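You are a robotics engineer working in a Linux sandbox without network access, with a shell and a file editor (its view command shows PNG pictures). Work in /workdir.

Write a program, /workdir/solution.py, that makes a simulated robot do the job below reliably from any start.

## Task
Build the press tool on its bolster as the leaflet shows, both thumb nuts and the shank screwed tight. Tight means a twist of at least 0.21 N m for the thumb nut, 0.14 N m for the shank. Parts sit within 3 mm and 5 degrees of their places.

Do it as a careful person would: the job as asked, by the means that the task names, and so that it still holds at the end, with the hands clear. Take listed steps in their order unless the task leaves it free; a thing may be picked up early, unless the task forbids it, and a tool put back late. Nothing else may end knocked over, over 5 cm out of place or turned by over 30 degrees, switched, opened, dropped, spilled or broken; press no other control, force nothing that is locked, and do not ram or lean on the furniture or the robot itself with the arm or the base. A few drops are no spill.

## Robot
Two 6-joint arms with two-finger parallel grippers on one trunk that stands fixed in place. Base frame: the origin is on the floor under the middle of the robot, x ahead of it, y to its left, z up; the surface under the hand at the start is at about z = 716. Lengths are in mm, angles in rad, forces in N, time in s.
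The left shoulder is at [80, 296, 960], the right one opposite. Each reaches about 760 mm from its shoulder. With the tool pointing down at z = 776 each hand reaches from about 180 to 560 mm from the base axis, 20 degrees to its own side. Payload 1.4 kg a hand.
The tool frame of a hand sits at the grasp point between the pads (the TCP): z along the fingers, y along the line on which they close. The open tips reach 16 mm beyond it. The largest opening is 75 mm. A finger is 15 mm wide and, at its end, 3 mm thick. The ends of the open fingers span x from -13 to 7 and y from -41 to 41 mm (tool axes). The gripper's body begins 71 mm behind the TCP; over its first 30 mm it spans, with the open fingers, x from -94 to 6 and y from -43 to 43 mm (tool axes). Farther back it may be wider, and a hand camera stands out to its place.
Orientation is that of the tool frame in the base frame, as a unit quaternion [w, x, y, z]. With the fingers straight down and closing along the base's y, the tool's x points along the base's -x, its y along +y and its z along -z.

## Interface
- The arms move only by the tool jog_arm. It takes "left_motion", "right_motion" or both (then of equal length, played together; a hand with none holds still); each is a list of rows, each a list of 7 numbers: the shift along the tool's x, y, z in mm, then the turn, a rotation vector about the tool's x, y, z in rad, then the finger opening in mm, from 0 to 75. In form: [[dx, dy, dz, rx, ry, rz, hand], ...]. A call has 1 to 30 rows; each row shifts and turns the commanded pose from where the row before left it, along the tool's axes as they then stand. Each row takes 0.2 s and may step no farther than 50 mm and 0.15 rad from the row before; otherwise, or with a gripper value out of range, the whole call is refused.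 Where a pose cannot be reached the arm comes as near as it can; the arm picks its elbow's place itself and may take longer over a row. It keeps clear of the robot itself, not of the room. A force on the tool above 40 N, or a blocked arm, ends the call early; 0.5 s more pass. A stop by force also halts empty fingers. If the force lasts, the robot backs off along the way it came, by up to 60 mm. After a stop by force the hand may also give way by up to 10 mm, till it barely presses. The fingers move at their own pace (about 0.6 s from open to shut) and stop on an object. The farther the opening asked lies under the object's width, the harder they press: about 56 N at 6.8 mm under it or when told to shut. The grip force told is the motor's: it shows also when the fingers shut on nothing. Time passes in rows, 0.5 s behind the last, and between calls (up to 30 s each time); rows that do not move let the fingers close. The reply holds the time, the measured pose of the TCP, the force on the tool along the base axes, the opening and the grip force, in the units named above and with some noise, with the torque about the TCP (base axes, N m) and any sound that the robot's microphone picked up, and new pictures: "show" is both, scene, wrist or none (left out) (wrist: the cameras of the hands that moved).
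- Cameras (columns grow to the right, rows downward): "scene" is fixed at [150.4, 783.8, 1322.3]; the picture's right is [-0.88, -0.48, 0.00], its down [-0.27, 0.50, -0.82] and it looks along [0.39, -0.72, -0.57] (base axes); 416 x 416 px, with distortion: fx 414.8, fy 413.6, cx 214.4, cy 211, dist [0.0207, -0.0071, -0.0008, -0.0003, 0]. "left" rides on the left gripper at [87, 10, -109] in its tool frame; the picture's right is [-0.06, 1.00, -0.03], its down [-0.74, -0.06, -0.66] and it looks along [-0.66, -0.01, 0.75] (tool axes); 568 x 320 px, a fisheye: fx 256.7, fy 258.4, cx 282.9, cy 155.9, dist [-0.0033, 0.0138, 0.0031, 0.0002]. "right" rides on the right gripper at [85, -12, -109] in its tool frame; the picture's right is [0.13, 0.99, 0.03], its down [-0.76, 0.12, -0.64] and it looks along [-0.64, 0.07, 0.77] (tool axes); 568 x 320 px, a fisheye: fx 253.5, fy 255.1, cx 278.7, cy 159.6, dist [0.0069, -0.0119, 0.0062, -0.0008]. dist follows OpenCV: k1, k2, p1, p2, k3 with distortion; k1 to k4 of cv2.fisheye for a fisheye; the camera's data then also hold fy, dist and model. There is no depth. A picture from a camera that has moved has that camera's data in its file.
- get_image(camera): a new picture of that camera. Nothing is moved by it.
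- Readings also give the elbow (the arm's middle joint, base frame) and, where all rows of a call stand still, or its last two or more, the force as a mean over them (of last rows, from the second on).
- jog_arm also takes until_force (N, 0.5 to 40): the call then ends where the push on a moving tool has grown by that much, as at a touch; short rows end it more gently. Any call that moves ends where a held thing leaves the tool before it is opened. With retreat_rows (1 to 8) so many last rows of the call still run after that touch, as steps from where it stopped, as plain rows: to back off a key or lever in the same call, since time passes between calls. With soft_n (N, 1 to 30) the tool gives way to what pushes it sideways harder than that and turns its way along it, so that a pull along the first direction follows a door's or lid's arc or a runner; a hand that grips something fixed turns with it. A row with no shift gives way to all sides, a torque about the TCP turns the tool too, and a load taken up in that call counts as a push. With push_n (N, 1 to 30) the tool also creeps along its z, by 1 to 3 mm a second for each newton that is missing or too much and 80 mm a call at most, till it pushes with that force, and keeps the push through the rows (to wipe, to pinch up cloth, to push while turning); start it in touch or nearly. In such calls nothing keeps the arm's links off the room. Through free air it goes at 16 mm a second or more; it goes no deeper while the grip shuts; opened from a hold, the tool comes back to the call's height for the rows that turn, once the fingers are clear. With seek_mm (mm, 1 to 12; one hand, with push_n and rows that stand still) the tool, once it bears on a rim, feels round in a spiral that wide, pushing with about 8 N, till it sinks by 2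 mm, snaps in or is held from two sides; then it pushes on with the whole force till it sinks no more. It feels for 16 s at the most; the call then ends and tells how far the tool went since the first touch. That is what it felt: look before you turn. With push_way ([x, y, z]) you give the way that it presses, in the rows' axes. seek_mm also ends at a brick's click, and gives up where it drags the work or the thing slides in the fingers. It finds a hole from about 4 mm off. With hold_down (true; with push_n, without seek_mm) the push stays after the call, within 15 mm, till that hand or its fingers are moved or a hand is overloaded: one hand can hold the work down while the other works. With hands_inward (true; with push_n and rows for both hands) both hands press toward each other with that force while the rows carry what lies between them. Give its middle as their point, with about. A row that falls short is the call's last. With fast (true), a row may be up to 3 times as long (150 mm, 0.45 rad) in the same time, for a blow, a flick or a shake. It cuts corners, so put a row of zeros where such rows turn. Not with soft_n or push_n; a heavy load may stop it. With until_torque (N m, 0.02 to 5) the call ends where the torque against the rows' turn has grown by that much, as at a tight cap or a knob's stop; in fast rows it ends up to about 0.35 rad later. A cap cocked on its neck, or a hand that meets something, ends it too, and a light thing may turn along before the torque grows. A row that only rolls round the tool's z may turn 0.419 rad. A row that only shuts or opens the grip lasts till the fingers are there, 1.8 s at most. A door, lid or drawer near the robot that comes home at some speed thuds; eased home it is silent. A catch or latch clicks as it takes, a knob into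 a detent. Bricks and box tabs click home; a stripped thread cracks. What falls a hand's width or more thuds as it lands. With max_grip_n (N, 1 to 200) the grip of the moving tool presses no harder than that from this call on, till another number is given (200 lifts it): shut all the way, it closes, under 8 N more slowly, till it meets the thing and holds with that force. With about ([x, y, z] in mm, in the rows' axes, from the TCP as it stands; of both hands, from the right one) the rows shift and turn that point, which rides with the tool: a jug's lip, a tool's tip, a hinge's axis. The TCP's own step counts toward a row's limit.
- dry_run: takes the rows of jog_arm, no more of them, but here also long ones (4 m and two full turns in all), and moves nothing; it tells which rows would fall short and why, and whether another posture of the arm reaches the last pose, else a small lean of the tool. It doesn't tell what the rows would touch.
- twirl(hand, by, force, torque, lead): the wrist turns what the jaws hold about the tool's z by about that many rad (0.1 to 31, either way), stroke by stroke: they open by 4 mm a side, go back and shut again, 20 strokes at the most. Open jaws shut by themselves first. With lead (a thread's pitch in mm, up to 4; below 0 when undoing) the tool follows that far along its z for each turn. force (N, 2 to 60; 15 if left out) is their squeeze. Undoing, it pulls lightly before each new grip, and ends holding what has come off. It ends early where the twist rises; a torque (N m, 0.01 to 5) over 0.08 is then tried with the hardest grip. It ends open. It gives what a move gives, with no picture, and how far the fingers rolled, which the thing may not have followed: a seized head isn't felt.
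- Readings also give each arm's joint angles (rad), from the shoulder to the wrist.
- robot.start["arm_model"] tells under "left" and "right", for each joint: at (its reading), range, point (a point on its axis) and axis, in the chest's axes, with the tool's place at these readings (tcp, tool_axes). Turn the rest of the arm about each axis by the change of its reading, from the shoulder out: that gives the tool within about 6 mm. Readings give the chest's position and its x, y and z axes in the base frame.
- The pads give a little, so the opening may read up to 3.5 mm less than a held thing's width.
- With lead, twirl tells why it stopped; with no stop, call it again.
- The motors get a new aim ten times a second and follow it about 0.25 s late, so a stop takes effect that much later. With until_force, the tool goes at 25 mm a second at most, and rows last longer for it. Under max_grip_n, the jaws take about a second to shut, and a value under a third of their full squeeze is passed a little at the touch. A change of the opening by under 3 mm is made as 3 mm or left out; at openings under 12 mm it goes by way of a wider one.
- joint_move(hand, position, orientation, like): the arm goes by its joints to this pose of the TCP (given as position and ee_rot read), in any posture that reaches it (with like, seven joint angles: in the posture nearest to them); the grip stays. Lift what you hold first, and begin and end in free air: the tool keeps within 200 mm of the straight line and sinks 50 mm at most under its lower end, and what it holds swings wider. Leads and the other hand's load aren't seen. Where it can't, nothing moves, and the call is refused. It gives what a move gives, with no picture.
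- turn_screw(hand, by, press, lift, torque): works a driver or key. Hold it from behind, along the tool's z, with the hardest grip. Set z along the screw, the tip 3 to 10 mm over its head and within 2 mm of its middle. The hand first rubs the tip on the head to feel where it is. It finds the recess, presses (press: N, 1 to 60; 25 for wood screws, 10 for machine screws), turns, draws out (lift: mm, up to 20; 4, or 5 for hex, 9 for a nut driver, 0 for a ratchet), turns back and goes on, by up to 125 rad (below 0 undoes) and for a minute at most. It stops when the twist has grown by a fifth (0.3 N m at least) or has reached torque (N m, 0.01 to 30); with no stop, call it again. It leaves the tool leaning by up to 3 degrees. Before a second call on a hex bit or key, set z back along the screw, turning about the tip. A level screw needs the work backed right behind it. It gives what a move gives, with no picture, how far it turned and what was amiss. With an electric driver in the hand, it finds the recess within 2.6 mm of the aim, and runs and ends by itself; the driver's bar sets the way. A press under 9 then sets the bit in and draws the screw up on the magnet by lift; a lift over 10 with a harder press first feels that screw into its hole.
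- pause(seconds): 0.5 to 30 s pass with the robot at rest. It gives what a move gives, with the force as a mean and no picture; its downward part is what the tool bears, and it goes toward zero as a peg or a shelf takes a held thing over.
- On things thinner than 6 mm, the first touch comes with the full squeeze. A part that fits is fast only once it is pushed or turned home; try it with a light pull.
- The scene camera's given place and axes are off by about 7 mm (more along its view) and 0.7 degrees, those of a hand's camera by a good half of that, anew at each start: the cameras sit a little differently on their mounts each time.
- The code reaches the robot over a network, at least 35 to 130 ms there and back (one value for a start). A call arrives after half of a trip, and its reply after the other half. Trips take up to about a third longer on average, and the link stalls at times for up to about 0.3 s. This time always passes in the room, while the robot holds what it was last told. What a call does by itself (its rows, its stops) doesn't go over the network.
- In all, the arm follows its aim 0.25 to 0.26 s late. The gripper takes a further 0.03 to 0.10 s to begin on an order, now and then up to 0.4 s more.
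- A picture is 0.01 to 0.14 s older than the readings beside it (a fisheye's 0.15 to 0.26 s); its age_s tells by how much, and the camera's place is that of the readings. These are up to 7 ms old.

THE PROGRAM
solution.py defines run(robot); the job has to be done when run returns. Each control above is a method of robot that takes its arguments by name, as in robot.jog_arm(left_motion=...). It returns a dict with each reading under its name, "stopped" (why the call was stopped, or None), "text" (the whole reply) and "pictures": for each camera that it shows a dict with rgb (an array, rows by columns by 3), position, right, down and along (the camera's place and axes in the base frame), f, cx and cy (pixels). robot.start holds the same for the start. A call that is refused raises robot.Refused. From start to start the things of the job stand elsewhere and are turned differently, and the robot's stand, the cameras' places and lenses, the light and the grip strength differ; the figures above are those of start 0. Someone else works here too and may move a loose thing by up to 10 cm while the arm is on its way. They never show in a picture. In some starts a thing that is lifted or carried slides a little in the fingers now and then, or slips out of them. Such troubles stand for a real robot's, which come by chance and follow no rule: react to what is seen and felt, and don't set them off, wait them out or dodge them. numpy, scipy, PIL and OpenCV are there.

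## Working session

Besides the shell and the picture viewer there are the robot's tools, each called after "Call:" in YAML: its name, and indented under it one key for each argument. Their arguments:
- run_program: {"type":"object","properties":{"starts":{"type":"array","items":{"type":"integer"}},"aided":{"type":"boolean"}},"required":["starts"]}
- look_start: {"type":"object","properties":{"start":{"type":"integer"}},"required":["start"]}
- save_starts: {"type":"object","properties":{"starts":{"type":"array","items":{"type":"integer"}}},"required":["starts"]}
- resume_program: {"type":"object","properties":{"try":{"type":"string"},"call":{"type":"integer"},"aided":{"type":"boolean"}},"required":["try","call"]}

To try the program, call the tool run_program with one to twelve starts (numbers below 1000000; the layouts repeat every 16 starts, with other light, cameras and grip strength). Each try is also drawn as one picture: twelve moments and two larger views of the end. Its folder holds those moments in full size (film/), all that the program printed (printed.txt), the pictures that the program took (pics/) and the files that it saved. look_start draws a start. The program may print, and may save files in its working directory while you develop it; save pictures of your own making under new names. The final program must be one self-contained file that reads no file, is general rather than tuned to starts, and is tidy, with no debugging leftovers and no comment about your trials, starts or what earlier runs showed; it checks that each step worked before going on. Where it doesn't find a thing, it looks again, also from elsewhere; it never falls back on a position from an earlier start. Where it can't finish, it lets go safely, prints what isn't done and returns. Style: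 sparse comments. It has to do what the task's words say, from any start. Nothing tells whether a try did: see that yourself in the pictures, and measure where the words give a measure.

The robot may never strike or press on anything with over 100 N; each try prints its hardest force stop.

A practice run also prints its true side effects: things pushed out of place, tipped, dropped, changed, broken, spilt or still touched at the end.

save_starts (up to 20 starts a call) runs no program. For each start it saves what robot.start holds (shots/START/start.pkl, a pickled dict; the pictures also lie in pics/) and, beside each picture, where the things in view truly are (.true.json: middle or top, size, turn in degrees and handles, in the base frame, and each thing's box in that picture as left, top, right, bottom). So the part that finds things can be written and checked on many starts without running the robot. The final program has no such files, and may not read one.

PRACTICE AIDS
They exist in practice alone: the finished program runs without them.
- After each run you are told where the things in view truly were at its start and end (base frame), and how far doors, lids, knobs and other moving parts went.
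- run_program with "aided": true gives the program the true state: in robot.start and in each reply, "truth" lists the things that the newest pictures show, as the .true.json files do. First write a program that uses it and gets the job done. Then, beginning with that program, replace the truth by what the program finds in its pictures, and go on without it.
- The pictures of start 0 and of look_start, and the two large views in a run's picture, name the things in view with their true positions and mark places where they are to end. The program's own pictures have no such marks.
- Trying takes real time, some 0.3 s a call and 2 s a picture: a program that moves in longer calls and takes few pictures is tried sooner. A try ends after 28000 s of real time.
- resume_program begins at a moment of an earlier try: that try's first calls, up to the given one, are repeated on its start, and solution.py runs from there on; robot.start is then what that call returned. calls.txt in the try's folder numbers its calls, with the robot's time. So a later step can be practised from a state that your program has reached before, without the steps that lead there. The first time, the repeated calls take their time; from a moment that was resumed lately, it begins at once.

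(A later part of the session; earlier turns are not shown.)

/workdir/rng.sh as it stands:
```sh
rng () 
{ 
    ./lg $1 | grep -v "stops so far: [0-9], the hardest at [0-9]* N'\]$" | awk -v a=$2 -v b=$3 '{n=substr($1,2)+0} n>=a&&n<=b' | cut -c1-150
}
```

```bash
cd /workdir && cat src/b_view.py && sed -n 60,204p src/e_parts.py
```

```text
# ---------------------------------------------------------------- pictures

def blur(image, sigma):
    return cv2.GaussianBlur(image, (0, 0), sigma)


class View:
    """A fisheye picture with the camera's pose T and the solids that block its sight."""

    def __init__(self, picture, T, blockers=(), white=1.0):
        self.rgb = (np.asarray(picture["rgb"]) / white).astype(np.float32)
        self.focal = np.array([picture["f"], picture["fy"]])
        self.middle = np.array([picture["cx"], picture["cy"]])
        self.lens = np.array(picture["dist"])[3::-1]
        self.T = T
        self.blockers = list(blockers)

    @property
    def eye(self):
        return self.T[:3, 3]

    def stretch(self, angle):
        return 1 + angle ** 2 * np.polyval(self.lens, angle ** 2)

    def pixels(self, points):
        p = (points - self.eye) @ self.T[:3, :3]
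        r = norm(p[..., :2]) + 1e-9
        angle = np.arctan2(r, p[..., 2]).clip(0, 1.4)
        return p[..., :2] * (angle * self.stretch(angle) / r)[..., None] * self.focal + self.middle

    def on_level(self, pixels, z=0.0):
        p = (pixels - self.middle) / self.focal
        angle = norm(p)
        for _ in range(8):
            angle = norm(p) / self.stretch(angle)
        rays = np.concatenate([unit(p) * np.sin(angle)[..., None], np.cos(angle)[..., None]], -1) @ self.T[:3, :3].T
        return self.eye + rays * ((z - self.eye[2]) / rays[..., 2])[..., None]

    def inside(self, pixels, margin=3):
        size = np.array(self.rgb.shape[1::-1])
        framed = ((pixels > margin) & (pixels < size - 1 - margin)).all(-1)
        return framed & (norm(pixels - self.middle) < size[0] / 2 - 10 - margin)

    def sees(self, points, others=()):
        seen = self.inside(self.pixels(points))
        rays = unit(points - self.eye)
        for solids, grow in ((self.blockers, 0.9), (others, 0.0)):
            if solids and seen.any():
                ways, radii = np.array([s.centre for s in solids]) - self.eye, np.array([s.radius for s in solids])
                near = (ways ** 2).sum(1) - (rays @ ways.T) ** 2 < (radii + 2) ** 2
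                for k in np.flatnonzero(near[seen].any(0)):
                    seen &= ~solids[k].hides(self.eye, points, grow)
        return seen

    def sample(self, pixels, image=None):
        pixels = np.asarray(pixels, np.float32)
        return cv2.remap(self.rgb if image is None else image, pixels[..., 0], pixels[..., 1],
                         cv2.INTER_CUBIC, borderMode=cv2.BORDER_REPLICATE)

    def beside(self, solids):
        """1 where the picture does not show these solids."""
        mask, steps = np.ones(self.rgb.shape[:2], np.uint8), np.linspace(0, 1, 5)[:, None, None, None]
        for solid in solids:
            points = (solid.points[:, None] * steps + solid.points * (1 - steps)).reshape(-1, 3)
            cv2.fillConvexPoly(mask, cv2.convexHull(self.pixels(points).round().astype(np.int32)), 0)
        return mask

    @cached_property
    def open_pixels(self):
        """1 where the picture shows the room rather than the hand or the lens's rim."""
        rows, cols = np.indices(self.rgb.shape[:2])
        mask = self.inside(np.dstack([cols, rows]), 1) * self.beside(self.blockers)
        return cv2.erode(mask, np.ones((7, 7))).astype(np.float32)

    @cached_property
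    def colours(self):
        hue, purity, light = cv2.split(cv2.cvtColor(blur(self.rgb, 0.8) + 3, cv2.COLOR_RGB2HSV))
        wood = (hue > 12) & (hue < 65) & (purity > 0.16) & (light > 30)
        light = light / np.median(np.append(light[wood], 120))
        usual = cv2.blur(np.dstack([hue, purity, wood]) * wood[..., None], (61, 61))
        usual_hue, usual_purity, _ = cv2.split(usual / (usual[..., 2:] + 1e-3))
        warm = ((hue < 65) | (hue > 350)) & (purity > 0.2)
        return {"wood": wood,
                "gold": warm,
                "gleam": warm & ((purity > usual_purity + 0.1) | (abs(hue - usual_hue) > 9) | (norm(self.grain) > 0.45)),
                "grey": (purity < 0.15) & (light > 0.45),
                "black": (purity < 0.25) & (light < 0.55),
                "red": ((hue < 18) | (hue > 345)) & (purity > 0.6),
                "blue": (abs(hue - 220) < 25) & (purity > 0.45),
                "green": (abs(hue - 135) < 40) & (purity > 0.28)}

    @cached_property
    def grain(self):
        """Edge strength from 0 to 1, as a vector at twice the angle of the edge's normal."""
        smooth, light = blur(self.rgb, 0.7), 8 * (norm(blur(self.rgb, 2)) + 30)[..., None]
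        across, down = cv2.Sobel(smooth, -1, 1, 0) / light, cv2.Sobel(smooth, -1, 0, 1) / light
        doubled = np.dstack([(across ** 2 - down ** 2).sum(-1), 2 * (across * down).sum(-1)])
        return blur(doubled / (norm(doubled) + 0.04 ** 2)[..., None], 0.8)

    def without_edges(self, outlines):
        """A copy of the view that is blind to the hands and to the edges along known outlines."""
        view = copy.copy(self)
        view.grain = self.grain * self.open_pixels[..., None]
        for points, tangents in outlines:
            ends = np.stack([self.pixels(points + reach * tangents) for reach in (-1.5, 1.5)], 1)
            cv2.polylines(view.grain, list((16 * ends).round().astype(np.int32)), False, 0, 2, cv2.LINE_8, 4)
        return view

    def without(self, parts):
        """A copy of the view that is blind to the edges and the colours of known parts."""
        parts = [part for part in parts if self.inside(self.pixels(part.skin)).any()]
        view = self.without_edges([part.outline(self, parts) for part in parts])
        view.colours = dict(self.colours)
        for part in parts:
            view.colours[part.cue] = view.colours[part.cue] * self.beside(part.solids)
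        return view

    def shows(self, colour, pixels):
        return self.sample(pixels, self.colours[colour].astype(np.float32))

    def agreement(self, points, tangents, shifts):
        """How well an outline follows the picture's edges, summed over its points, for each shift."""
        if not len(points):
            return np.zeros(len(shifts))
        across, down = self.normals(points, tangents)[1].T
        doubled = np.column_stack([across ** 2 - down ** 2, 2 * across * down])
        return (self.sample(self.pixels(points + shifts[:, None]), self.grain) * doubled).sum((1, 2))

    def plan(self, corner, shape, z=0.0, step=1.0):
        """The picture laid onto a level grid (rows along x), and where that is valid."""
        coarse = np.indices((shape[0] // 4, shape[1] // 4)) * 4 + 1.5
        points = np.dstack([corner[0] + coarse[0] * step, corner[1] + coarse[1] * step, 0 * coarse[0] + z])
        pixels = cv2.resize(self.pixels(points).astype(np.float32), shape[::-1], interpolation=cv2.INTER_LINEAR)
        laid = self.sample(pixels, np.dstack([self.rgb, self.open_pixels]))
        return laid[..., :3].clip(0, 255), laid[..., 3] > 0.9

    def normals(self, points, tangents):
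        pixels = self.pixels(points)
        along = unit(self.pixels(points + 0.1 * tangents) - pixels)
        return pixels, along[..., ::-1] * [1, -1]

    def edges(self, pixels, normals, reach):
        """How far along each normal the likeliest edge lies, and how far to trust it."""
        steps = np.arange(-int(2 * reach) - 3, int(2 * reach) + 4) / 2
        line = pixels[:, None] + steps[:, None] * normals[:, None]
        aside = 0.6 * normals[:, None, ::-1] * [1, -1]
        colour = (self.sample(line + aside) + self.sample(line - aside)) / 2
        change = norm(colour[:, 4:] + colour[:, 3:-1] - colour[:, 1:-3] - colour[:, :-4]) / 1.5
        change /= norm(colour).mean(1, keepdims=True) + 30
        before, here, after = change[:, :-2], change[:, 1:-1], change[:, 2:]
        merit = np.sqrt(here) * ((here >= before) & (here > after)) * np.exp(-0.7 * (steps[3:-3] / reach) ** 2)
        best = np.arange(len(pixels)), merit.argmax(1)
        bend = np.maximum(2 * here[best] - before[best] - after[best], 1e-6)
        where = steps[3:-3][best[1]] + (0.25 * (after[best] - before[best]) / bend).clip(-0.5, 0.5)
        ahead, behind = norm(colour[:, 6:])[best], norm(colour[:, :-6])[best]
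        glare = 0.33 * (ahead - behind) / (ahead + behind + 1)  # the bright side spills over the dark one
        return where + glare, ((here[best] - 0.04) / 0.16).clip(0, 1) * (merit[best] > 0)


def fit_outlines(outlines, spread, reaches=(4, 3, 2, 1.5, 1.5)):
    """Fits parameters of zero mean and the given spread to the edges in pictures.

    outlines(x) lists (view, points, tangents, points as a function of x) for what is in sight at x.
    Returns x and the share of the outline that lies on edges.
    """
    spread = np.array(spread, float)
    x = np.zeros(len(spread))
    prior = np.diag(spread ** -2)
    for reach in reaches:
        slopes, misses, trusts = [], [], []
        for view, points, tangents, model in outlines(x):
            if len(points):
                pixels, normals = view.normals(points, tangents)
                miss, trust = view.edges(pixels, normals, reach)
                moved = view.pixels(np.array([model(x + d) for d in np.diag(spread * 1e-3)]))
                slopes.append(((moved - pixels) * normals).sum(-1).T / (spread * 1e-3))
                misses.append(miss)
                trusts.append(trust)
        if not slopes:
            return x, 0.0
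        J, miss, trust = np.vstack(slopes), np.concatenate(misses), np.concatenate(trusts)
        step = 0 * x
        for width in np.linspace(reach, 0.3 * reach, 5):
            weight = 2 * trust / (1 + ((miss - J @ step) / width) ** 2) ** 2
            step = solve((J.T * weight) @ J + prior, (J.T * weight) @ miss - prior @ x)
        x = x + step
    return x, np.mean(np.minimum(2 * trust, 1) * (abs(miss - J @ step) < 0.8))


                        (x, y, diameter - 2 * inset * bevel, top - (1 - inset) * bevel)]
        for x, y, diameter, z in circles:
            out = spokes(int(8 + diameter))
            lines.append((out * diameter / 2 + [x, y, z], cross(Z, out)))
        self.points, self.tangents = (np.vstack(column) for column in zip(*lines))
        self.skin = np.vstack(skin + [self.points] * len(self.blocks))
        self.height = self.points[:, 2].max()
        self.sag = min(14, self.height / 4)  # room that is left under it, as it may slide in the fingers
        self.round = not len(self.blocks)
        self.width = self.rounds[0, 2] if self.round else self.blocks[0, 1]
        self.volume = (sum(length * width * (top - bottom) for length, width, bottom, top in self.blocks)
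                       + sum(sign * np.pi / 4 * diameter ** 2 * (top - bottom)
                             for sign, items in ((1, self.rounds), (-1, self.bores)) for *_, diameter, bottom, top in items))

    def outline(self, eye):
        """Points on the edges that show from eye, and their directions."""
        lines = [(self.points, self.tangents)]
        for x, y, diameter, bottom, top in self.rounds:
            to_eye = eye[:2] - [x, y]
            for sign in (1, -1):
                side = spokes(1, heading(to_eye) + sign * np.arccos(min(1, diameter / 2 / norm(to_eye))))[0]
                lines.append(segment(*(side * diameter / 2 + [x, y, z] for z in (bottom, top)), 3.5))
        points, tangents = (np.vstack(column) for column in zip(*lines))
        shown = ~np.any([solid.hides(eye, points + 0.8 * unit(eye - points), -0.05) for solid in self.solids], 0)
        return points[shown], tangents[shown]

    @cached_property
    def rests(self):
        """The poses in which it can lie on the bench: upright, on its side and upside down."""
        hull = Solid(np.vstack([solid.points for solid in self.solids]))
        sides = hull.planes[abs(hull.planes[:, 2]) < 0.5]
        side = sides[np.argmax(sides[:, :3] @ hull.centre + sides[:, 3]), :3]
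        down = np.array([norm(side[:2]), 0, side[2]]) if self.round else side
        turns = np.eye(3), rot(unit(cross(down, -Z)) * np.arccos(-down[2])), rot(np.pi * X)
        return [frame([*-(R @ hull.centre)[:2], -(hull.points @ R[2]).min()], R) for R in turns]


class Part:
    def __init__(self, name, shape, T):
        self.name, self.shape, self.colour = name, shape, KINDS[name].colour
        self.cue = "gleam" if self.colour == "gold" else self.colour
        self.put(T)

    def put(self, T):
        self.T = T
        self.solids = [solid.at(T) for solid in self.shape.solids]
        self.skin = carry(T, self.shape.skin)
        self.centre = carry(T, self.shape.height / 2 * Z)
        self.lying = self.shape.round and abs(T[2, 2]) < 0.8

    def at(self, T):
        return Part(self.name, self.shape, T)

    def distance(self, points):
        return np.min([solid.distance(points) for solid in self.solids], 0)

    def gap_to(self, other):
        if norm(self.centre - other.centre) > 240:
            return np.inf
        return min(self.distance(other.skin).min(), other.distance(self.skin).min())

    def outline(self, view, others):
        points, tangents = self.shape.outline(carry(inv(self.T), view.eye))
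        points, tangents = carry(self.T, points), tangents @ self.T[:3, :3].T
        seen = view.sees(points + 0.8 * unit(view.eye - points), [s for p in others if p is not self for s in p.solids])
        return points[seen], tangents[seen]

    def rims(self, view, others):
        """The outline without the edges that run along the part's axis."""
        points, tangents = self.outline(view, others)
        across = abs(tangents @ self.T[:3, 2]) < 0.9
        return points[across], tangents[across]

    def tint(self, view, others):
        """The share of its coloured piece that shows in that colour."""
        solid = self.solids[0]
        points = self.skin[abs(solid.distance(self.skin)) < 0.5] * 0.92 + 0.08 * solid.centre
        seen = view.sees(points + 2.5 * unit(view.eye - points), [s for p in others if p is not self for s in p.solids])
        return view.shows(self.colour, view.pixels(points[seen])[None]).mean() if seen.sum() > 3 else 0.0

    def stripe(self, view, others, shifts):
        """How far its colour runs along its axis and stops at its ends, for each shift."""
        points = carry(self.T, np.outer(np.arange(-10, self.shape.height + 10, 0.7), Z))
        beyond = self.distance(points) > 0
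        seen = view.sees(points, [s for p in others if p is not self for s in p.solids])
        seen &= (~beyond | view.sees(points, self.solids)) & (abs(unit(points - view.eye) @ self.T[:3, 2]) < 0.8)
        return (abs(view.shows(self.colour, view.pixels(points + shifts[:, None])) - beyond) - 0.7) @ seen

    def coloured(self, points):
        """Which of the points, seen from above, are on its coloured top; and that top's height."""
        level = self.solids[0].points[:, 2].max() - 1.5
        local = carry(inv(self.T), points * [1, 1, 0] + level * Z)
        on_top = self.shape.solids[0].distance(local) < 0
        for x, y, diameter, *_ in self.shape.bores:
            on_top &= norm(local[..., :2] - [x, y]) > diameter / 2
        return on_top, level


def move_all(parts, motion):
    for part in parts:
        part.put(motion @ part.T)


def joint_outline(parts, view, others):
    return [np.vstack(column) for column in zip(*(part.outline(view, {*parts, *others}) for part in parts))]


def best_shift(parts, views, others, radius, step=2.0):
    """The level shift within radius at which parts agree best with the pictures, and how well."""
    steps = np.arange(-int(radius / step), int(radius / step) + 1) * step
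    shifts, total, count = corners(steps, steps, [0]), np.zeros(len(steps) ** 2), 10
    for view in views:
        points, tangents = joint_outline(parts, view, others)
        total, count = total + view.agreement(points, tangents, shifts), count + len(points)
        total += sum(part.stripe(view, others, shifts) for part in parts if part.lying and part.colour == "grey")
    best = np.argmax(total - 0.7 * norm(shifts))
    return total[best] / count, shifts[best]


def fit_pose(parts, views, others, spread, axes=None, reaches=(3, 2, 1.5, 1.5)):
    """Moves parts as one onto the pictures' edges; spread is for shifts, turns (along axes) and size.

    Returns the correction and the share of the outline that fits.
    """
    axes = frame(parts[0].T[:3, 3]) if axes is None else axes
    poses = [part.T for part in parts]

    def motion(x):
        return axes @ frame(x[:3], rot(x[3:6])) @ inv(axes)

    def outlines(x):
        for part, T in zip(parts, poses):
            part.put(motion(x) @ T)
        for view in views:
            points, tangents = joint_outline(parts, view, others)
            local = carry(inv(motion(x) @ axes), points)
            model = partial(lambda local, y: carry(motion(y) @ axes, local * (1 + y[6])), local)
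            yield view, model(x), tangents, model

    x, share = fit_outlines(outlines, np.maximum(np.append(spread, 0)[:7], 1e-5), reaches)
    for part, T in zip(parts, poses):
        part.put(motion(x) @ T)
    return x, share
```

```bash
cd /workdir && . ./rng.sh; grep -n "shank\|STROKE" runs/038_start245/log.txt | grep -v cand | tail -80 | cut -c1-200 | head -70
```

```text
3276:[2075 3242] STROKE  6.11 [-14.4  -9.5   8.8  -1.4  34.8  48.8] 0.32 23.80 13.40
3279:[2079 3251] STROKE  5.44 [-14.2  -3.6  -2.7   6.1  37.4  42.9] 0.26 23.80 11.70
3286:[2083 3255] SEEN shank 6.11 4.50 22.11 8.53 0.43 [0.3 0.2 4.4] 0.44
3290:[2086 3262] STROKE  4.39 [-9.8 -6.1 -2.2 14.4 25.  79.8] 0.28 23.70 12.50
3295:[2092 3274] STROKE  3.72 [-9.2 -2.5  4.4  6.1 30.3 78.2] 0.28 23.80 12.60
3298:[2096 3282] STROKE  3.06 [-10.9  -0.7   3.8   5.9  31.2  78.5] 0.28 23.70 12.90
3307:[2106 3299] STROKE  2.39 [-11.4  -8.9   9.5   4.4  25.6  77.1] 0.25 23.80 12.80
3314:[2110 3303] SEEN shank 3.06 4.00 25.70 7.97 0.45 [-0.3 -0.   3.9] 0.42
3316:[2113 3312] STROKE  3.91 [ -8.9   0.2   5.4  10.1  25.1 -67.8] -0.10 23.60 16.90
3319:[2117 3319] STROKE  3.91 [-8.6 -9.6  5.7  9.8 23.3 85.1] 0.35 23.60 16.80
3328:[2127 3335] STROKE  3.25 [-12.1  -1.4   4.3   6.1  28.3  80.5] 0.29 23.70 17.70
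3341:[2141 3356] STROKE  2.58 [-12.5   1.9   3.3   5.3  28.1  80.4] 0.35 23.70 17.20
3354:[2155 3377] STROKE  1.92 [-11.   -2.1   7.6   2.4  31.8  79.6] 0.29 23.70 16.60
3361:[2159 3382] SEEN shank 2.58 4.00 23.58 8.15 0.43 [-0.3 -0.2  3.8] 0.39
3367:[2166 3394] STROKE  3.85 [-12.1  -7.7   7.2  11.2  29.  -63.7] -0.09 23.20 29.00
3370:[2170 3402] STROKE  3.85 [-8.  -5.2  5.5 12.1 14.8 87.9] 0.35 23.60 24.40
3375:[2176 3413] STROKE  3.18 [-5.1 -6.2 18.5  0.7  9.2 86.2] 0.36 23.70 24.10
3380:[2182 3424] STROKE  2.52 [-13.5  -5.6   5.3   6.4  33.2  80.5] 0.34 23.60 23.20
3383:[2186 3434] STROKE  1.85 [-12.7  -0.5   4.5   0.4  34.4  54.9] 0.44 23.60 23.80
3392:[2192 3441] SEEN shank 2.52 4.00 25.26 8.56 0.46 [-0.3 -0.   4. ] 0.45
3398:[2199 3454] STROKE  4.00 [-12.6   2.7   0.3  14.4  14.3 -68.4] -0.10 23.20 35.50
3401:[2203 3461] STROKE  4.00 [-11.2  -2.4  -5.2  23.   13.4  82.8] 0.31 23.60 35.10
3406:[2209 3472] STROKE  3.34 [-12.8   3.   -1.2  10.9  34.1  95.4] 0.40 23.60 36.30
3415:[2218 3487] STROKE  2.67 [-14.   -2.9   4.8   7.5  37.7  91.2] 0.39 23.60 35.80
3418:[2222 3496] STROKE  2.01 [-12.4   3.4   3.7   8.1  25.1  93.6] 0.36 23.70 37.90
3425:[2226 3501] SEEN shank 2.67 3.50 25.57 11.79 0.45 [-0.2  0.1  3.4] 0.43
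3426:[2226 3501] TROUBLE the shank does not take the thread 
3436:[2229 3504] SEEN shank 3.44 4.00 20.53 17.82 0.43 [-0.4  0.1  4.2] 0.38
3443:[2235 3516] STROKE  4.25 [-16.  -10.7   8.7   2.5  44.9  76.7] 0.24 23.60 11.90
3448:[2241 3527] STROKE  3.58 [-14.6  -1.8   2.    3.6  32.2  43.7] 0.29 23.80 12.10
3451:[2245 3536] STROKE  2.92 [-16.4   1.5   0.7   5.8  40.2  73.6] 0.28 23.70 13.30
3454:[2249 3545] STROKE  2.25 [-13.9   0.7   2.6   4.3  49.2  76.7] 0.23 23.70 12.40
3461:[2253 3550] SEEN shank 2.92 4.00 24.98 10.82 0.46 [-0.4  0.1  4.2] 0.39
3467:[2260 3563] STROKE  4.18 [-10.5  -0.8   4.   10.2  26.7 -69.5] -0.07 23.60 16.40
3472:[2266 3572] STROKE  4.18 [-11.3  -6.5   4.6   9.6  19.7  81. ] 0.33 23.60 17.90
3477:[2272 3584] STROKE  3.51 [-12.3  -1.5  -0.5  11.1  31.2  80.4] 0.28 23.70 16.70
3486:[2282 3600] STROKE  2.85 [-10.8  -2.   -1.4  11.7  42.   83.2] 0.37 23.60 18.00
3489:[2286 3609] STROKE  2.18 [-12.3  -2.7   8.8  -3.2  27.6  51.6] 0.32 23.70 18.40
3496:[2290 3614] SEEN shank 2.85 4.00 25.36 9.55 0.45 [-0.   0.3  4. ] 0.38
3498:[2293 3622] STROKE  4.01 [-11.4   0.5   9.1   5.5  17.8 -67.9] -0.10 23.40 28.90
3501:[2297 3629] STROKE  4.01 [-11.4  -7.6   2.    8.   17.1  48.8] 0.49 23.70 25.20
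3504:[2301 3638] STROKE  3.34 [-10.9  -5.6  17.7  -7.8  24.9  56.8] 0.46 23.70 23.90
3509:[2307 3649] STROKE  2.67 [-12.9   0.5   5.    7.   27.5  85.4] 0.38 23.60 23.60
3522:[2321 3670] STROKE  2.01 [-12.5  -0.4   5.4   4.9  35.9  87.9] 0.34 23.60 24.60
3529:[2325 3676] SEEN shank 2.67 4.00 23.68 9.95 0.45 [-0.3  0.1  4.1] 0.41
3531:[2328 3684] STROKE  4.05 [ -9.3   4.2   1.5   4.5  20.9 -34.3] -0.11 23.20 35.20
3534:[2332 3690] STROKE  4.05 [-13.6   0.5  -3.9  18.2  10.8  80.5] 0.30 23.40 36.10
3537:[2336 3699] STROKE  3.39 [-11.    7.8  -6.3  17.7  26.3  94.5] 0.30 23.70 37.10
3540:[2340 3708] STROKE  2.72 [-8.7 -2.  13.4  3.9 14.9 94.3] 0.45 23.70 37.60
3545:[2346 3719] STROKE  2.06 [-13.6  -3.    3.1   9.9  43.9  95.9] 0.44 23.60 36.30
3552:[2350 3724] SEEN shank 2.72 4.00 21.86 10.55 0.44 [0.2 0.3 4. ] 0.41
3553:[2350 3724] TROUBLE the shank does not take the thread 
3563:[2353 3728] SEEN shank 4.03 5.00 25.60 22.26 0.50 [-0.4  0.   5.1] 0.44
3568:[2356 3736] STROKE  5.13 [-14.3  -7.    2.9   7.2  33.4  73.7] 0.30 23.70 13.60
3573:[2362 3748] STROKE  4.46 [-11.9  -9.8   6.4   4.1  39.7  74.8] 0.21 23.70 10.10
3580:[2370 3762] STROKE  3.80 [-13.6  -2.8   2.4   6.2  35.4  74.2] 0.23 23.70 11.30
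3587:[2377 3775] STROKE  3.13 [-12.8  -2.6   5.5  -3.4  35.3  32.8] 0.29 23.80 10.60
3596:[2383 3782] SEEN shank 3.80 4.00 24.69 8.18 0.44 [-0.1  0.2  4.1] 0.36
3598:[2384 3787] STROKE  4.06 [-10.7  -7.1   4.1   7.1  30.2  75.5] 0.27 23.80 10.80
3601:[2388 3796] STROKE  3.39 [-10.4   2.    2.3   6.5  25.7  75. ] 0.26 23.80 11.20
3604:[2392 3805] STROKE  2.73 [-11.    1.    2.5   6.2  31.9  78.3] 0.28 23.70 13.50
3609:[2398 3816] STROKE  2.06 [-11.6  -6.    9.7   2.1  26.5  75.1] 0.25 23.80 10.20
3622:[2408 3828] SEEN shank 2.73 4.00 23.65 8.71 0.41 [-0.1 -0.1  3.9] 0.38
3626:[2413 3839] STROKE  3.93 [-10.4  -0.2  -3.5  17.4  22.9 -67.6] -0.11 23.60 16.60
3631:[2419 3848] STROKE  3.93 [-8.2 -8.8  4.  12.8 21.5 86.7] 0.34 23.60 17.20
3636:[2425 3860] STROKE  3.27 [-11.5  -3.2   1.8   8.2  38.3  81.8] 0.32 23.70 17.60
3641:[2431 3871] STROKE  2.60 [-12.4   6.1  -7.6  13.9  28.9  78.4] 0.24 23.70 16.90
3646:[2437 3882] STROKE  1.93 [-11.7   0.7  -1.2  11.   32.5  82.5] 0.27 23.70 17.50
3653:[2441 3887] SEEN shank 2.60 3.50 23.39 9.64 0.43 [-0.2  0.   3.4] 0.42
3661:[2450 3903] STROKE  3.37 [-11.4  -5.7   6.2   9.3  19.9 -66.5] -0.12 23.20 28.60
```

```bash
cd /workdir && cat exp/v1.py; . ./rng.sh; rng 038_start245 2060 2110 | grep -v cand | cut -c1-170 | head -70; ls runs/038_start245/*.pkl | sed 's/.*\///' | awk -F_ '$1>2000 && $1<2200' | tr '\n' ' '
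```

```text
# usage: v1.py mm size files... : raw + overlay of sight/grip/seen dumps (all shots)
exec(open('/workdir/exp/off.py').read())
mm,size=int(sys.argv[1]),int(sys.argv[2]);ims=[]
for f in sys.argv[3:]:
    d=undump(open(f,'rb').read());shots,parts,part=d[:3]
    body=list(d[3].body) if len(d)>3 else []
    ps=[part]+[p for p in body if p is not part]
    for shot in (shots if isinstance(shots,list) else [shots])[int(os.environ.get('W',0)):]:
        c=part.T[:3,3]+float(os.environ.get('UP',5))*Z;r=mm*256/norm(shot.eye-c)
        for q in ([],ps):
            ims.append(cv2.resize(overlay(shot,q,size/2/r,c,r,cols=[(0,255,255)]+[(255,0,255)]*30),(size,size))[::-1,::-1])
cv2.imwrite('/workdir/pics/v1.png',np.vstack([np.hstack(ims[0::2]),np.hstack(ims[1::2])]) if len(ims)>2 else np.hstack(ims))
[2061 3212] look 6 [-0.3 0 0 -0.4 1 0.1]
[2061 3212] align 6 [0.4 0.3 0 0.1 0.7 0.7] 0.80
[2061 3212] align 20 [0.5 -1.2 0 1.6 3.3 -4.4] 0.57
[2061 3212] base [0 0.1 0 -0.1 0 -1.1] 0.60
[2061 3212] align 1 [0 0.1 0.1 0 0 0] 0.58
[2061 3212] SEEN shank 4.02 7.50 20.12 18.43 0.44 [-0.2 -0.2 7.4] 0.40
[2061 3212] reach 0 [3.3 -3.3 -4.4] [-0.4 0.2 -0.1] 2.10
[2063 3215] trim [-9 11 0 -5 4 0] left [-4 12 -19 14 -1 -2]
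[2063 3215] reach 1 [1.7 -0.7 -0.9] [-0.2 0.4 0] 0.90
[2064 3217] reach 0 [2.9 1.1 0.2] [0.4 -0.6 0] 1.25
[2065 3221] STROKE 7.44 [-13 -15.2 7.2 6.2 42.1 77.1] 0.27 23.70 13.80
[2068 3226] reach 0 [-0.4 -0.9 -1.8] [-0.4 0.1 0.1] 1.04
[2068 3226] reach 0 [-0.4 -0.9 -2.5] [-0.4 0.1 0.1] 1.34
[2070 3228] trim [0 6 0 0 4 0] left [0 -4 0 0 -1 -5]
[2070 3228] reach 1 [0.3 0.6 2] [0.2 -0.2 0.2] 1.06
[2071 3232] STROKE 6.77 [-15.2 -12.5 4.4 7.1 41.7 75.9] 0.26 23.70 12.80
[2074 3238] reach 0 [-1.4 -0.4 -1.1] [-0.1 0.1 0.3] 0.79
[2074 3238] reach 0 [-1.4 -0.4 -1.7] [-0.1 0.1 0.3] 1.04
[2075 3242] STROKE 6.11 [-14.4 -9.5 8.8 -1.4 34.8 48.8] 0.32 23.80 13.40
[2078 3247] reach 0 [0.1 0.2 -1] [0.1 -0.3 0.3] 0.65
[2078 3247] reach 0 [0.1 0.2 -1.6] [0.1 -0.3 0.3] 0.92
[2079 3251] STROKE 5.44 [-14.2 -3.6 -2.7 6.1 37.4 42.9] 0.26 23.80 11.70
[2082 3255] reach 0 [-1.4 0.4 -1.9] [-0.2 0.1 0.3] 1.12
[2083 3255] look 8 [-0.3 -0.3 0.5 -1.6 -0.3 4.7]
[2083 3255] align 6 [-0.2 0.4 0.6 -1.6 1.1 -1.5] 0.82
[2083 3255] align 20 [-0.4 0.3 0.2 -2 2.1 -2.4] 0.56
[2083 3255] base [0.1 -0.2 0 0 0 1] 0.70
[2083 3255] align 1 [0 0 0.1 0 0 0.1] 0.70
[2083 3255] SEEN shank 6.11 4.50 22.11 8.53 0.43 [0.3 0.2 4.4] 0.44
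[2083 3255] reach 0 [-3.1 2.7 -2.5] [-0.4 0.1 0.3] 1.93
[2085 3258] trim [10 6 0 5 4 -16] left [-4 -4 0 2 -2 -7]
[2085 3258] reach 1 [1.2 -2 1.6] [0.2 -0.1 0.1] 1.16
[2086 3262] STROKE 4.39 [-9.8 -6.1 -2.2 14.4 25 79.8] 0.28 23.70 12.50
[2089 3267] reach 0 [-1.9 -0.6 -1.8] [-0.2 0.1 0.1] 1.16
[2089 3267] reach 0 [-1.9 -0.6 -2.5] [-0.2 0.1 0.1] 1.43
[2091 3270] trim [1 5 0 7 0 -16] left [-1 3 0 1 0 -3]
[2091 3270] reach 1 [-0.3 -0.9 -1.3] [0 -0.1 0] 0.72
[2092 3274] STROKE 3.72 [-9.2 -2.5 4.4 6.1 30.3 78.2] 0.28 23.80 12.60
[2095 3278] reach 0 [-0.3 0.6 -0.7] [0 -0.4 0.3] 0.63
[2095 3278] reach 0 [-0.3 0.6 -1.3] [0 -0.4 0.3] 0.85
[2096 3282] STROKE 3.06 [-10.9 -0.7 3.8 5.9 31.2 78.5] 0.28 23.70 12.90
[2099 3288] reach 0 [-0.4 0.8 -2.6] [-0.3 0.1 0.3] 1.42
[2101 3290] trim [4 6 0 0 4 -12] left [0 4 0 2 2 -3]
[2101 3290] reach 1 [-0.3 -0.8 -1.9] [-0.3 0.3 0.2] 1.09
[2101 3290] reach 0 [-0.3 -0.8 -2.5] [-0.3 0.3 0.2] 1.39
[2103 3292] trim [0 6 0 0 2 0] left [-2 -8 0 0 2 0]
[2103 3292] reach 1 [1.4 -0.8 3.8] [0.2 -0.3 0.2] 2.04
[2105 3295] trim [-3 -9 0 0 0 2] left [0 -9 6 -1 0 1]
[2105 3295] reach 2 [-0.5 -0.5 2.6] [0 -0.1 0.2] 1.34
[2106 3299] STROKE 2.39 [-11.4 -8.9 9.5 4.4 25.6 77.1] 0.25 23.80 12.80
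[2109 3303] reach 0 [-0.7 0.1 -2] [-0.1 0 0.3] 1.08
[2110 3303] look 9 [-0.1 -0.2 0 -0.2 -0.9 3.9]
[2110 3303] align 6 [-0.2 0.9 0.1 -1.6 0.4 -2.4] 0.83
[2110 3303] align 20 [-0.3 0.3 -0.1 -1.2 1.9 -2.3] 0.54
[2110 3303] base [0 0 0 0.1 0 0.5] 0.67
[2110 3303] align 1 [0 0 0 0.1 0 0] 0.67
[2110 3303] SEEN shank 3.06 4.00 25.70 7.97 0.45 [-0.3 0 3.9] 0.42
2025_seen.pkl 2058_seen.pkl 2061_seen.pkl 2083_seen.pkl 2110_seen.pkl 2159_seen.pkl 2192_seen.pkl 
```

```bash
cd /workdir/exp && export OMP_NUM_THREADS=1 && UP=4 python v1.py 70 420 ../runs/038_start245/2110_seen.pkl ../runs/038_start245/2226_seen.pkl
```

```text
(no output)
```

View /workdir/pics/v1.png

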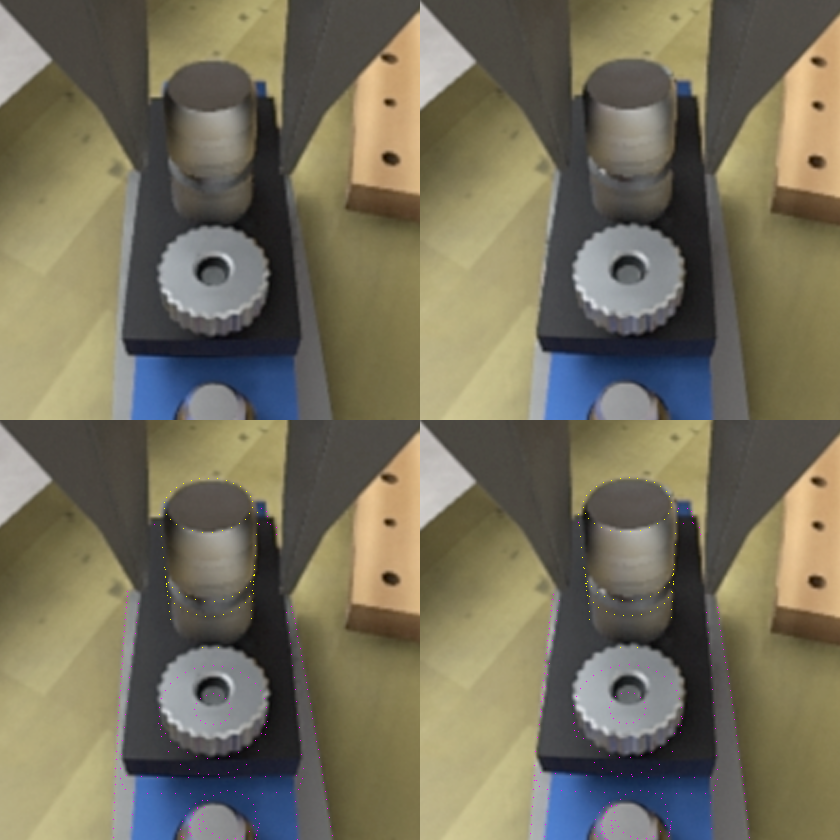

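```bash
cd /workdir && ls runs/038_start245 | grep -v pkl; grep "SEEN shank\|SEEN head\|SEEN thumb\|SEEN punch" runs/038_start245/log.txt | head -24 | cut -c1-120; for s in 242 244 246 248 252 255; do echo $s; grep "SEEN shank" runs/038_start$s/log.txt | cut -c1-120; done
```

```text
calls.txt
film
film.png
log.txt
pics
printed.txt
solution.py
[825 1182] SEEN punch plate 0.00 0.00 330.74 220.42 0.61 [0.2 0.1 0.1] 0.93
[1027 1478] SEEN head plate 0.04 0.00 201.17 120.97 0.66 [-0.4 -0.3  0.3] 0.91
[1063 1531] SEEN thumb nut 0.00 -0.50 56.03 30.68 0.50 [-0.1  0.1 -0.5] 0.73
[1068 1544] SEEN thumb nut 6.80 6.50 47.60 23.58 0.71 [-0.3 -0.1  6.6] 0.76
[1094 1595] SEEN thumb nut 5.36 5.00 43.47 3.09 0.62 [ 0.  -0.2  4.9] 0.75
[1119 1643] SEEN thumb nut 3.71 2.50 37.89 5.79 0.57 [0.3 0.1 2.4] 0.71
[1140 1681] SEEN thumb nut 1.50 0.50 39.32 5.88 0.57 [0.2 0.  0.4] 0.71
[1177 1732] SEEN thumb nut 0.00 -0.50 61.74 40.47 0.52 [ 0.   0.1 -0.5] 0.71
[1182 1742] SEEN thumb nut 6.80 6.50 44.71 19.96 0.63 [0.  0.2 6.6] 0.85
[1208 1796] SEEN thumb nut 5.25 4.00 36.70 10.38 0.55 [-0.1  0.4  4.2] 0.76
[1238 1854] SEEN thumb nut 2.78 1.50 40.73 3.80 0.59 [-0.  -0.   1.5] 0.84
[1254 1887] SEEN thumb nut 0.69 -0.50 41.71 11.94 0.61 [ 0.1  0.1 -0.3] 0.79
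[1258 1893] SEEN thumb nut -0.30 -0.50 47.51 26.36 0.68 [ 0.1 -0.  -0.3] 0.90
[1303 1946] SEEN thumb nut 0.40 -0.50 42.37 24.33 0.64 [-0.1  0.2 -0.4] 0.71
[1377 2026] SEEN thumb nut -0.31 -1.00 45.17 26.58 0.66 [ 0.2  0.1 -0.8] 0.91
[1465 2136] SEEN shank 0.14 0.00 68.87 37.29 0.55 [-0.3  0.1  0.1] 0.81
[1473 2157] SEEN shank 5.93 6.00 31.03 18.37 0.58 [-0.3 -0.2  6. ] 0.87
[1511 2222] SEEN shank 4.68 7.50 23.79 13.17 0.41 [-0.4 -0.1  7.5] 0.40
[1546 2283] SEEN shank 6.14 6.00 25.89 9.23 0.43 [-0.   0.1  5.9] 0.31
[1569 2327] SEEN shank 4.59 4.50 25.14 8.58 0.45 [0.4 0.4 4.5] 0.47
[1592 2371] SEEN shank 3.13 4.00 25.27 9.12 0.47 [-0.1  0.   4. ] 0.43
[1627 2432] SEEN shank 2.67 4.00 25.86 10.02 0.48 [-0.3  0.1  4. ] 0.38
[1658 2485] SEEN shank 2.70 4.00 23.43 6.98 0.44 [-0.2  0.2  4.1] 0.47
[1661 2489] SEEN shank 4.06 4.50 31.21 18.66 0.55 [-0.1  0.4  4.5] 0.66
242
[2120 3116] SEEN shank 0.00 -0.50 28.69 4.58 0.27 [ 0.   0.  -0.7] 0.68
[2131 3134] SEEN shank 5.15 5.00 35.40 10.52 0.50 [-0.  -0.1  4.8] 0.82
[2172 3203] SEEN shank 3.55 2.50 24.30 -0.33 0.41 [0.1 0.2 2.5] 0.69
[2206 3264] SEEN shank 1.25 0.00 25.12 1.20 0.42 [0.1 0.2 0. ] 0.75
[2212 3274] SEEN shank -0.19 0.00 27.69 -3.00 0.42 [ 0.   0.2 -0.1] 0.77
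[2219 3284] SEEN shank -0.34 0.00 27.58 -4.20 0.43 [ 0.   0.1 -0.1] 0.75
[2227 3293] SEEN shank -0.10 0.00 25.84 1.97 0.42 [-0.1 -0.1 -0.1] 0.73
244
[1529 2144] SEEN shank 0.00 0.50 54.02 27.21 0.28 [-0.1  0.1  0.7] 0.79
[1534 2155] SEEN shank 6.39 6.50 30.22 16.66 0.45 [-0.1 -0.1  6.4] 0.84
[1561 2204] SEEN shank 4.93 3.50 30.69 5.80 0.49 [-0.1 -0.   3.4] 0.90
[1589 2252] SEEN shank 1.92 0.50 22.94 4.60 0.40 [-0.   0.   0.4] 0.84
[1598 2268] SEEN shank -0.03 0.00 26.84 5.83 0.40 [-0.  -0.1 -0.2] 0.91
[1602 2273] SEEN shank -0.17 0.00 32.45 10.20 0.49 [-0.1 -0.1 -0.2] 0.86
246
[1404 2067] SEEN shank 0.00 0.50 48.69 -6.26 0.35 [0.  0.2 0.4] 0.66
[1413 2082] SEEN shank 6.40 6.50 41.62 15.92 0.54 [-0.1  0.   6.5] 0.86
[1447 2141] SEEN shank 5.21 4.00 37.44 5.27 0.48 [0.1 0.1 4.1] 0.85
[1471 2186] SEEN shank 2.84 1.50 37.69 7.30 0.49 [0.  0.  1.6] 0.88
[1488 2219] SEEN shank 0.62 0.00 42.35 10.04 0.54 [-0.1  0.  -0.1] 0.87
[1493 2227] SEEN shank -0.35 0.00 40.07 6.56 0.49 [-0.1 -0.  -0.1] 0.85
[1499 2235] SEEN shank -0.08 0.00 35.04 6.47 0.47 [-0.  -0.1 -0.1] 0.85
248
[1479 2232] SEEN shank 0.00 0.50 32.85 31.28 0.67 [ 0.  -0.   0.5] 0.73
[1482 2240] SEEN shank 6.31 5.50 33.71 14.97 0.51 [-0.1  0.1  5.7] 0.73
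[1502 2281] SEEN shank 4.53 3.50 26.16 11.87 0.42 [-0.1 -0.1  3.5] 0.77
[1519 2316] SEEN shank 2.24 1.00 33.19 13.08 0.51 [-0.   0.   0.9] 0.82
[1530 2336] SEEN shank 0.34 0.00 27.76 10.45 0.43 [-0.1  0.1  0. ] 0.78
[1535 2345] SEEN shank -0.26 0.00 30.31 10.04 0.46 [-0.1  0.1  0. ] 0.86
[1539 2352] SEEN shank 0.00 0.00 36.14 19.28 0.53 [-0.2  0.2  0.1] 0.74
252
[1932 2866] SEEN shank 0.60 1.00 46.45 32.04 0.46 [-0.   0.2  1.1] 0.78
[1941 2881] SEEN shank 6.88 6.50 29.25 3.95 0.43 [-0.1  0.2  6.7] 0.81
[1977 2944] SEEN shank 5.23 4.00 24.99 3.37 0.39 [0.  0.3 4. ] 0.81
[2006 3000] SEEN shank 2.58 1.50 28.65 5.17 0.43 [-0.   0.3  1.4] 0.84
[2028 3041] SEEN shank 0.39 0.00 27.85 1.98 0.42 [-0.   0.3 -0.2] 0.85
[2037 3051] SEEN shank -0.23 -0.50 29.09 5.99 0.40 [ 0.1  0.2 -0.4] 0.78
255
[1426 2119] SEEN shank 0.00 0.00 59.16 41.76 0.53 [-0.2  0.1 -0. ] 0.69
[1431 2130] SEEN shank 5.68 5.50 40.37 19.24 0.61 [-0.1  0.1  5.6] 0.84
[1451 2173] SEEN shank 4.15 3.00 32.29 8.64 0.52 [-0.1 -0.1  2.9] 0.88
[1471 2215] SEEN shank 1.52 0.50 35.73 10.10 0.55 [-0.1 -0.1  0.3] 0.86
[1476 2225] SEEN shank -0.04 0.50 38.40 9.59 0.55 [-0.1 -0.1  0.4] 0.87
[1480 2231] SEEN shank 0.37 0.00 40.91 15.74 0.64 [-0.   0.1 -0. ] 0.88
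```

```bash
cd /workdir && sed -n 1,60p src/e_parts.py; grep -n "class Seat" -A28 src/h_plan.py
```

```text
# ---------------------------------------------------------------- the parts

def row(*items):
    """(x, diameter, bottom, top) items, mirrored along a plate's middle line."""
    return [(side * x, 0, *rest) for x, *rest in items for side in ((1, -1) if x else (1,))]


# Sizes hold for a set of size 1. The first block or round is the piece that has the colour.
Kind = namedtuple("Kind", "count colour blocks rounds bores bevel", defaults=[0.0])
DOWEL_X, PILLAR_X, PUNCH_X = 38, 68, 19
RACK_SLOTS = [("dowel", -78), ("dowel", -26), ("pillar", 26), ("pillar", 78)]
RACK_ROW, RACK_FLOOR = 28, 4
KINDS = {
    "bolster": Kind(1, "grey", [(184, 90, 0, 22)], [], row((PILLAR_X, 16.4, 4, 22), (DOWEL_X, 10.4, 4, 22))),
    "punch plate": Kind(1, "blue", [(176, 48, 0, 14)], row((DOWEL_X, 7.8, 14, 48)),
                        row((PILLAR_X, 23.6, 0, 14), (PUNCH_X, 8.2, 0, 14), (0, 12.2, 0, 14)), 0.8),
    "die plate": Kind(1, "grey", [(104, 48, 0, 14)], [],
                      row((DOWEL_X, 10.6, 0, 14), (PUNCH_X, 8.5, 0, 14), (0, 12.5, 0, 14))),
    "stripper plate": Kind(1, "red", [(104, 48, 0, 10)], [],
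                           row((DOWEL_X, 10.6, 0, 10), (PUNCH_X, 9.5, 0, 10), (0, 13.5, 0, 10))),
    "head plate": Kind(1, "black", [(100, 48, 0, 12)], [], row((DOWEL_X, 8.9, 0, 12), (0, 10.1, 0, 12))),
    "spring": Kind(2, "green", [], row((0, 27, 0, 44)), row((0, 18.8, 0, 43)), 1.5),
    "bush": Kind(2, "gold", [], row((0, 22.6, 5.5, 19.5), (0, 17.5, 19.5, 24), (0, 30.2, 0, 5.5)), row((0, 16.2, 0, 24)), 0.7),
    "spacer": Kind(2, "gold", [], row((0, 22, 0, 10)), row((0, 10.6, 0, 10)), 0.8),
    "thumb nut": Kind(2, "grey", [], row((0, 27.5, 4.8, 15.6), (0, 18.5, 0, 4.8)), row((0, 8.9, 0, 15.6)), 0.8),
    "thin punch": Kind(2, "black", [], row((0, 13.8, 38, 48), (0, 7.8, 0, 38)), []),
    "thick punch": Kind(1, "black", [], row((0, 17.8, 38, 48), (0, 11.8, 0, 38)), []),
    "shank": Kind(1, "grey", [], row((0, 24.8, 10, 54.2), (0, 24.7, 26, 32), (0, 9.3, 0, 10)), [], (1.4, 0, 0.7)),
    "dowel": Kind(2, "grey", [], row((0, 9.8, 0, 58)), [], 1.0),
    "pillar": Kind(2, "grey", [], row((0, 15.8, 0, 100)), [], 1.0),
    "rack": Kind(1, "wood", [(204, 100, 0, 24)], [],
                 [(x, side * RACK_ROW, bore, RACK_FLOOR, 24)
                  for side, bores in ((1, (12, 10, 14, 10)), (-1, (12, 12, 18, 18)))
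                  for (_, x), bore in zip(RACK_SLOTS, bores)]),
}


class Shape:
    """A part's form, standing on z = 0, made of blocks (length, width, bottom, top) and
    of rounds and bores (x, y, diameter, bottom, top)."""

    def __init__(self, kind, size):
        self.blocks = np.reshape(kind.blocks, (-1, 4)) * size
        self.rounds = np.reshape(kind.rounds, (-1, 5)) * size
        self.bores = np.reshape(kind.bores, (-1, 5)) * size
        self.solids, lines, skin = [], [], []
        for length, width, *levels in self.blocks:
            ends = corners((-length / 2, length / 2), (-width / 2, width / 2), levels)
            self.solids.append(Solid(ends))
            lines += [segment(a, b, 4) for a, b in itertools.combinations(ends, 2) if (a != b).sum() == 1]
            skin.append(corners(*(np.linspace(-a / 2, a / 2, int(a / 5)) for a in (length, width)), levels[1:]))
        for x, y, diameter, *levels in self.rounds:
            rim = spokes(16) * diameter / 2 + [x, y, 0]
            self.solids.append(Solid(np.vstack([rim + z * Z for z in levels])))
            skin += [rim + z * Z for z in np.linspace(*levels, int(np.ptp(levels) / 7 + 2))]
        circles = [(x, y, diameter, z) for x, y, diameter, *levels in self.bores for z in levels]
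        inset = 0.5 if len(self.bores) == 1 else 1.0
        for (x, y, diameter, bottom, top), bevel in zip(self.rounds, np.resize(kind.bevel, len(self.rounds))):
            circles += [(x, y, diameter - bevel, bottom + bevel / 2),
                        (x, y, diameter - 2 * inset * bevel, top - (1 - inset) * bevel)]
119:class Seat:
120-    """A pose for a part, on the bench or on a body of other parts.
121-
122-    mouths are the heights above it at which the part has to find an opening;
123-    from the height slack it slides home by itself; force is the most that it is pushed with;
124-    stir tells that it has to shove loose plates into line on its way.
125-    """
126-
127-    def __init__(self, pose, body=(), mouths=(), slack=0.0, force=4.0, stir=False, cost=0.0):
128-        self.pose, self.body, self.mouths, self.slack = pose, body, mouths, slack
129-        self.force, self.stir, self.cost = force, stir, cost
130-
131-    @property
132-    def T(self):
133-        return self.body[0].T @ self.pose if self.body else self.pose
134-
135-    def holds(self, part):
136-        miss = inv(self.T) @ part.T
137-        return norm(miss[:2, 3]) < 3 and -12 < miss[2, 3] < 2.6 and miss[2, 2] > 0.99
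138-
139-
140-def pinches(axes, spots):
141-    """Tool poses with these axes that have the pads at the spots, or as low as the bench allows."""
142-    poses = np.tile(np.eye(4), (*axes.shape[:2], 1, 1))
143-    poses[..., :3, :3], poses[..., :3, 3] = axes, spots - axes @ PAD
144-    poses[..., 2, 3] = np.maximum(poses[..., 2, 3], 1.3 - (axes[..., 2, :] @ TIPS.T).min(-1))
145-    return poses
146-
147-
```

```bash
cd /workdir && . ./rng.sh; rng 038_start245 1465 1512 | grep -v "cand\|reach\|trim" | cut -c1-170; cd exp; export OMP_NUM_THREADS=1 && UP=25 python v1.py 42 500 ../runs/038_start245/1473_seen.pkl ../runs/038_start245/1511_seen.pkl ../runs/038_start245/1592_seen.pkl
```

```text
[1465 2136] look 11 [-0.1 0 -0.2 -0.9 0 -0.2]
[1465 2136] align 5 [0.3 0 1.1 -5.3 3.7 0.4] 0.73
[1465 2136] align 20 [-0.3 0.4 0.9 -3.2 5.9 -0.6] 0.57
[1465 2136] align 20 [-0.4 -0.2 0.1 -8.4 2.4 -1.3] 0.70
[1465 2136] base [0.2 -0.5 -0.2 1 -0.1 0.2] 0.86
[1465 2136] align 1 [0 0.3 0 -0.1 0 0.3] 0.71
[1465 2136] align 1 [0 -0.1 0 0.6 -0.1 -0.1] 0.93
[1465 2136] SEEN shank 0.14 0.00 68.87 37.29 0.55 [-0.3 0.1 0.1] 0.81
[1465 2136] SWEEP 12 right 0.21
[1466 2138] route 0.00 -74.87 19.46
[1468 2143] route 0.00 -48.05 3.91
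[1468 2143] route 20.00 -28.05 15.62
[1468 2143] route 40.00 -8.05 27.00
[1470 2151] route 0.00 -49.34 12.81
[1470 2151] route 20.00 -29.34 27.00
[1473 2157] look 7 [0.1 -0.2 -0.1 -1.1 -0.1 -0.5]
[1473 2157] align 6 [0.3 1.4 0.3 -3.6 3.8 -0.6] 0.86
[1473 2157] align 20 [-0.5 0 0.7 -2.4 4.8 0.7] 0.82
[1473 2157] base [0.1 -0.1 0 0.1 -0.1 2.5] 0.98
[1473 2157] align 1 [0 0 0 0.1 -0.1 0.1] 0.99
[1473 2157] SEEN shank 5.93 6.00 31.03 18.37 0.58 [-0.3 -0.2 6] 0.87
[1480 2171] STROKE 6.01 [2.7 -16.2 28.5 -19.5 -4 15.4] 0.08 23.60 14.30
[1488 2185] STROKE 5.35 [2.7 -1.2 4.1 7.2 -1.4 70] 0.09 23.80 7.70
[1494 2196] STROKE 4.68 [1 1.3 -1.1 8.9 5.3 64.6] 0.10 23.80 16.10
[1505 2215] STROKE 4.02 [3.1 -4 2.8 4.7 6.2 38.3] 0.12 23.80 15.60
[1511 2222] look 8 [-0.2 0 0 0.3 -0.2 0.8]
[1511 2222] align 6 [0.8 0.2 0.1 0.1 2.9 3.2] 0.76
[1511 2222] align 20 [0 -1 0.3 -2.5 6.3 -1.6] 0.61
[1511 2222] base [0.7 -1.2 0.1 0.1 0.1 -1.2] 0.70
[1511 2222] align 1 [0.1 -0.2 0.3 -0.1 0 -0.1] 0.66
[1511 2222] SEEN shank 4.68 7.50 23.79 13.17 0.41 [-0.4 -0.1 7.5] 0.40
```

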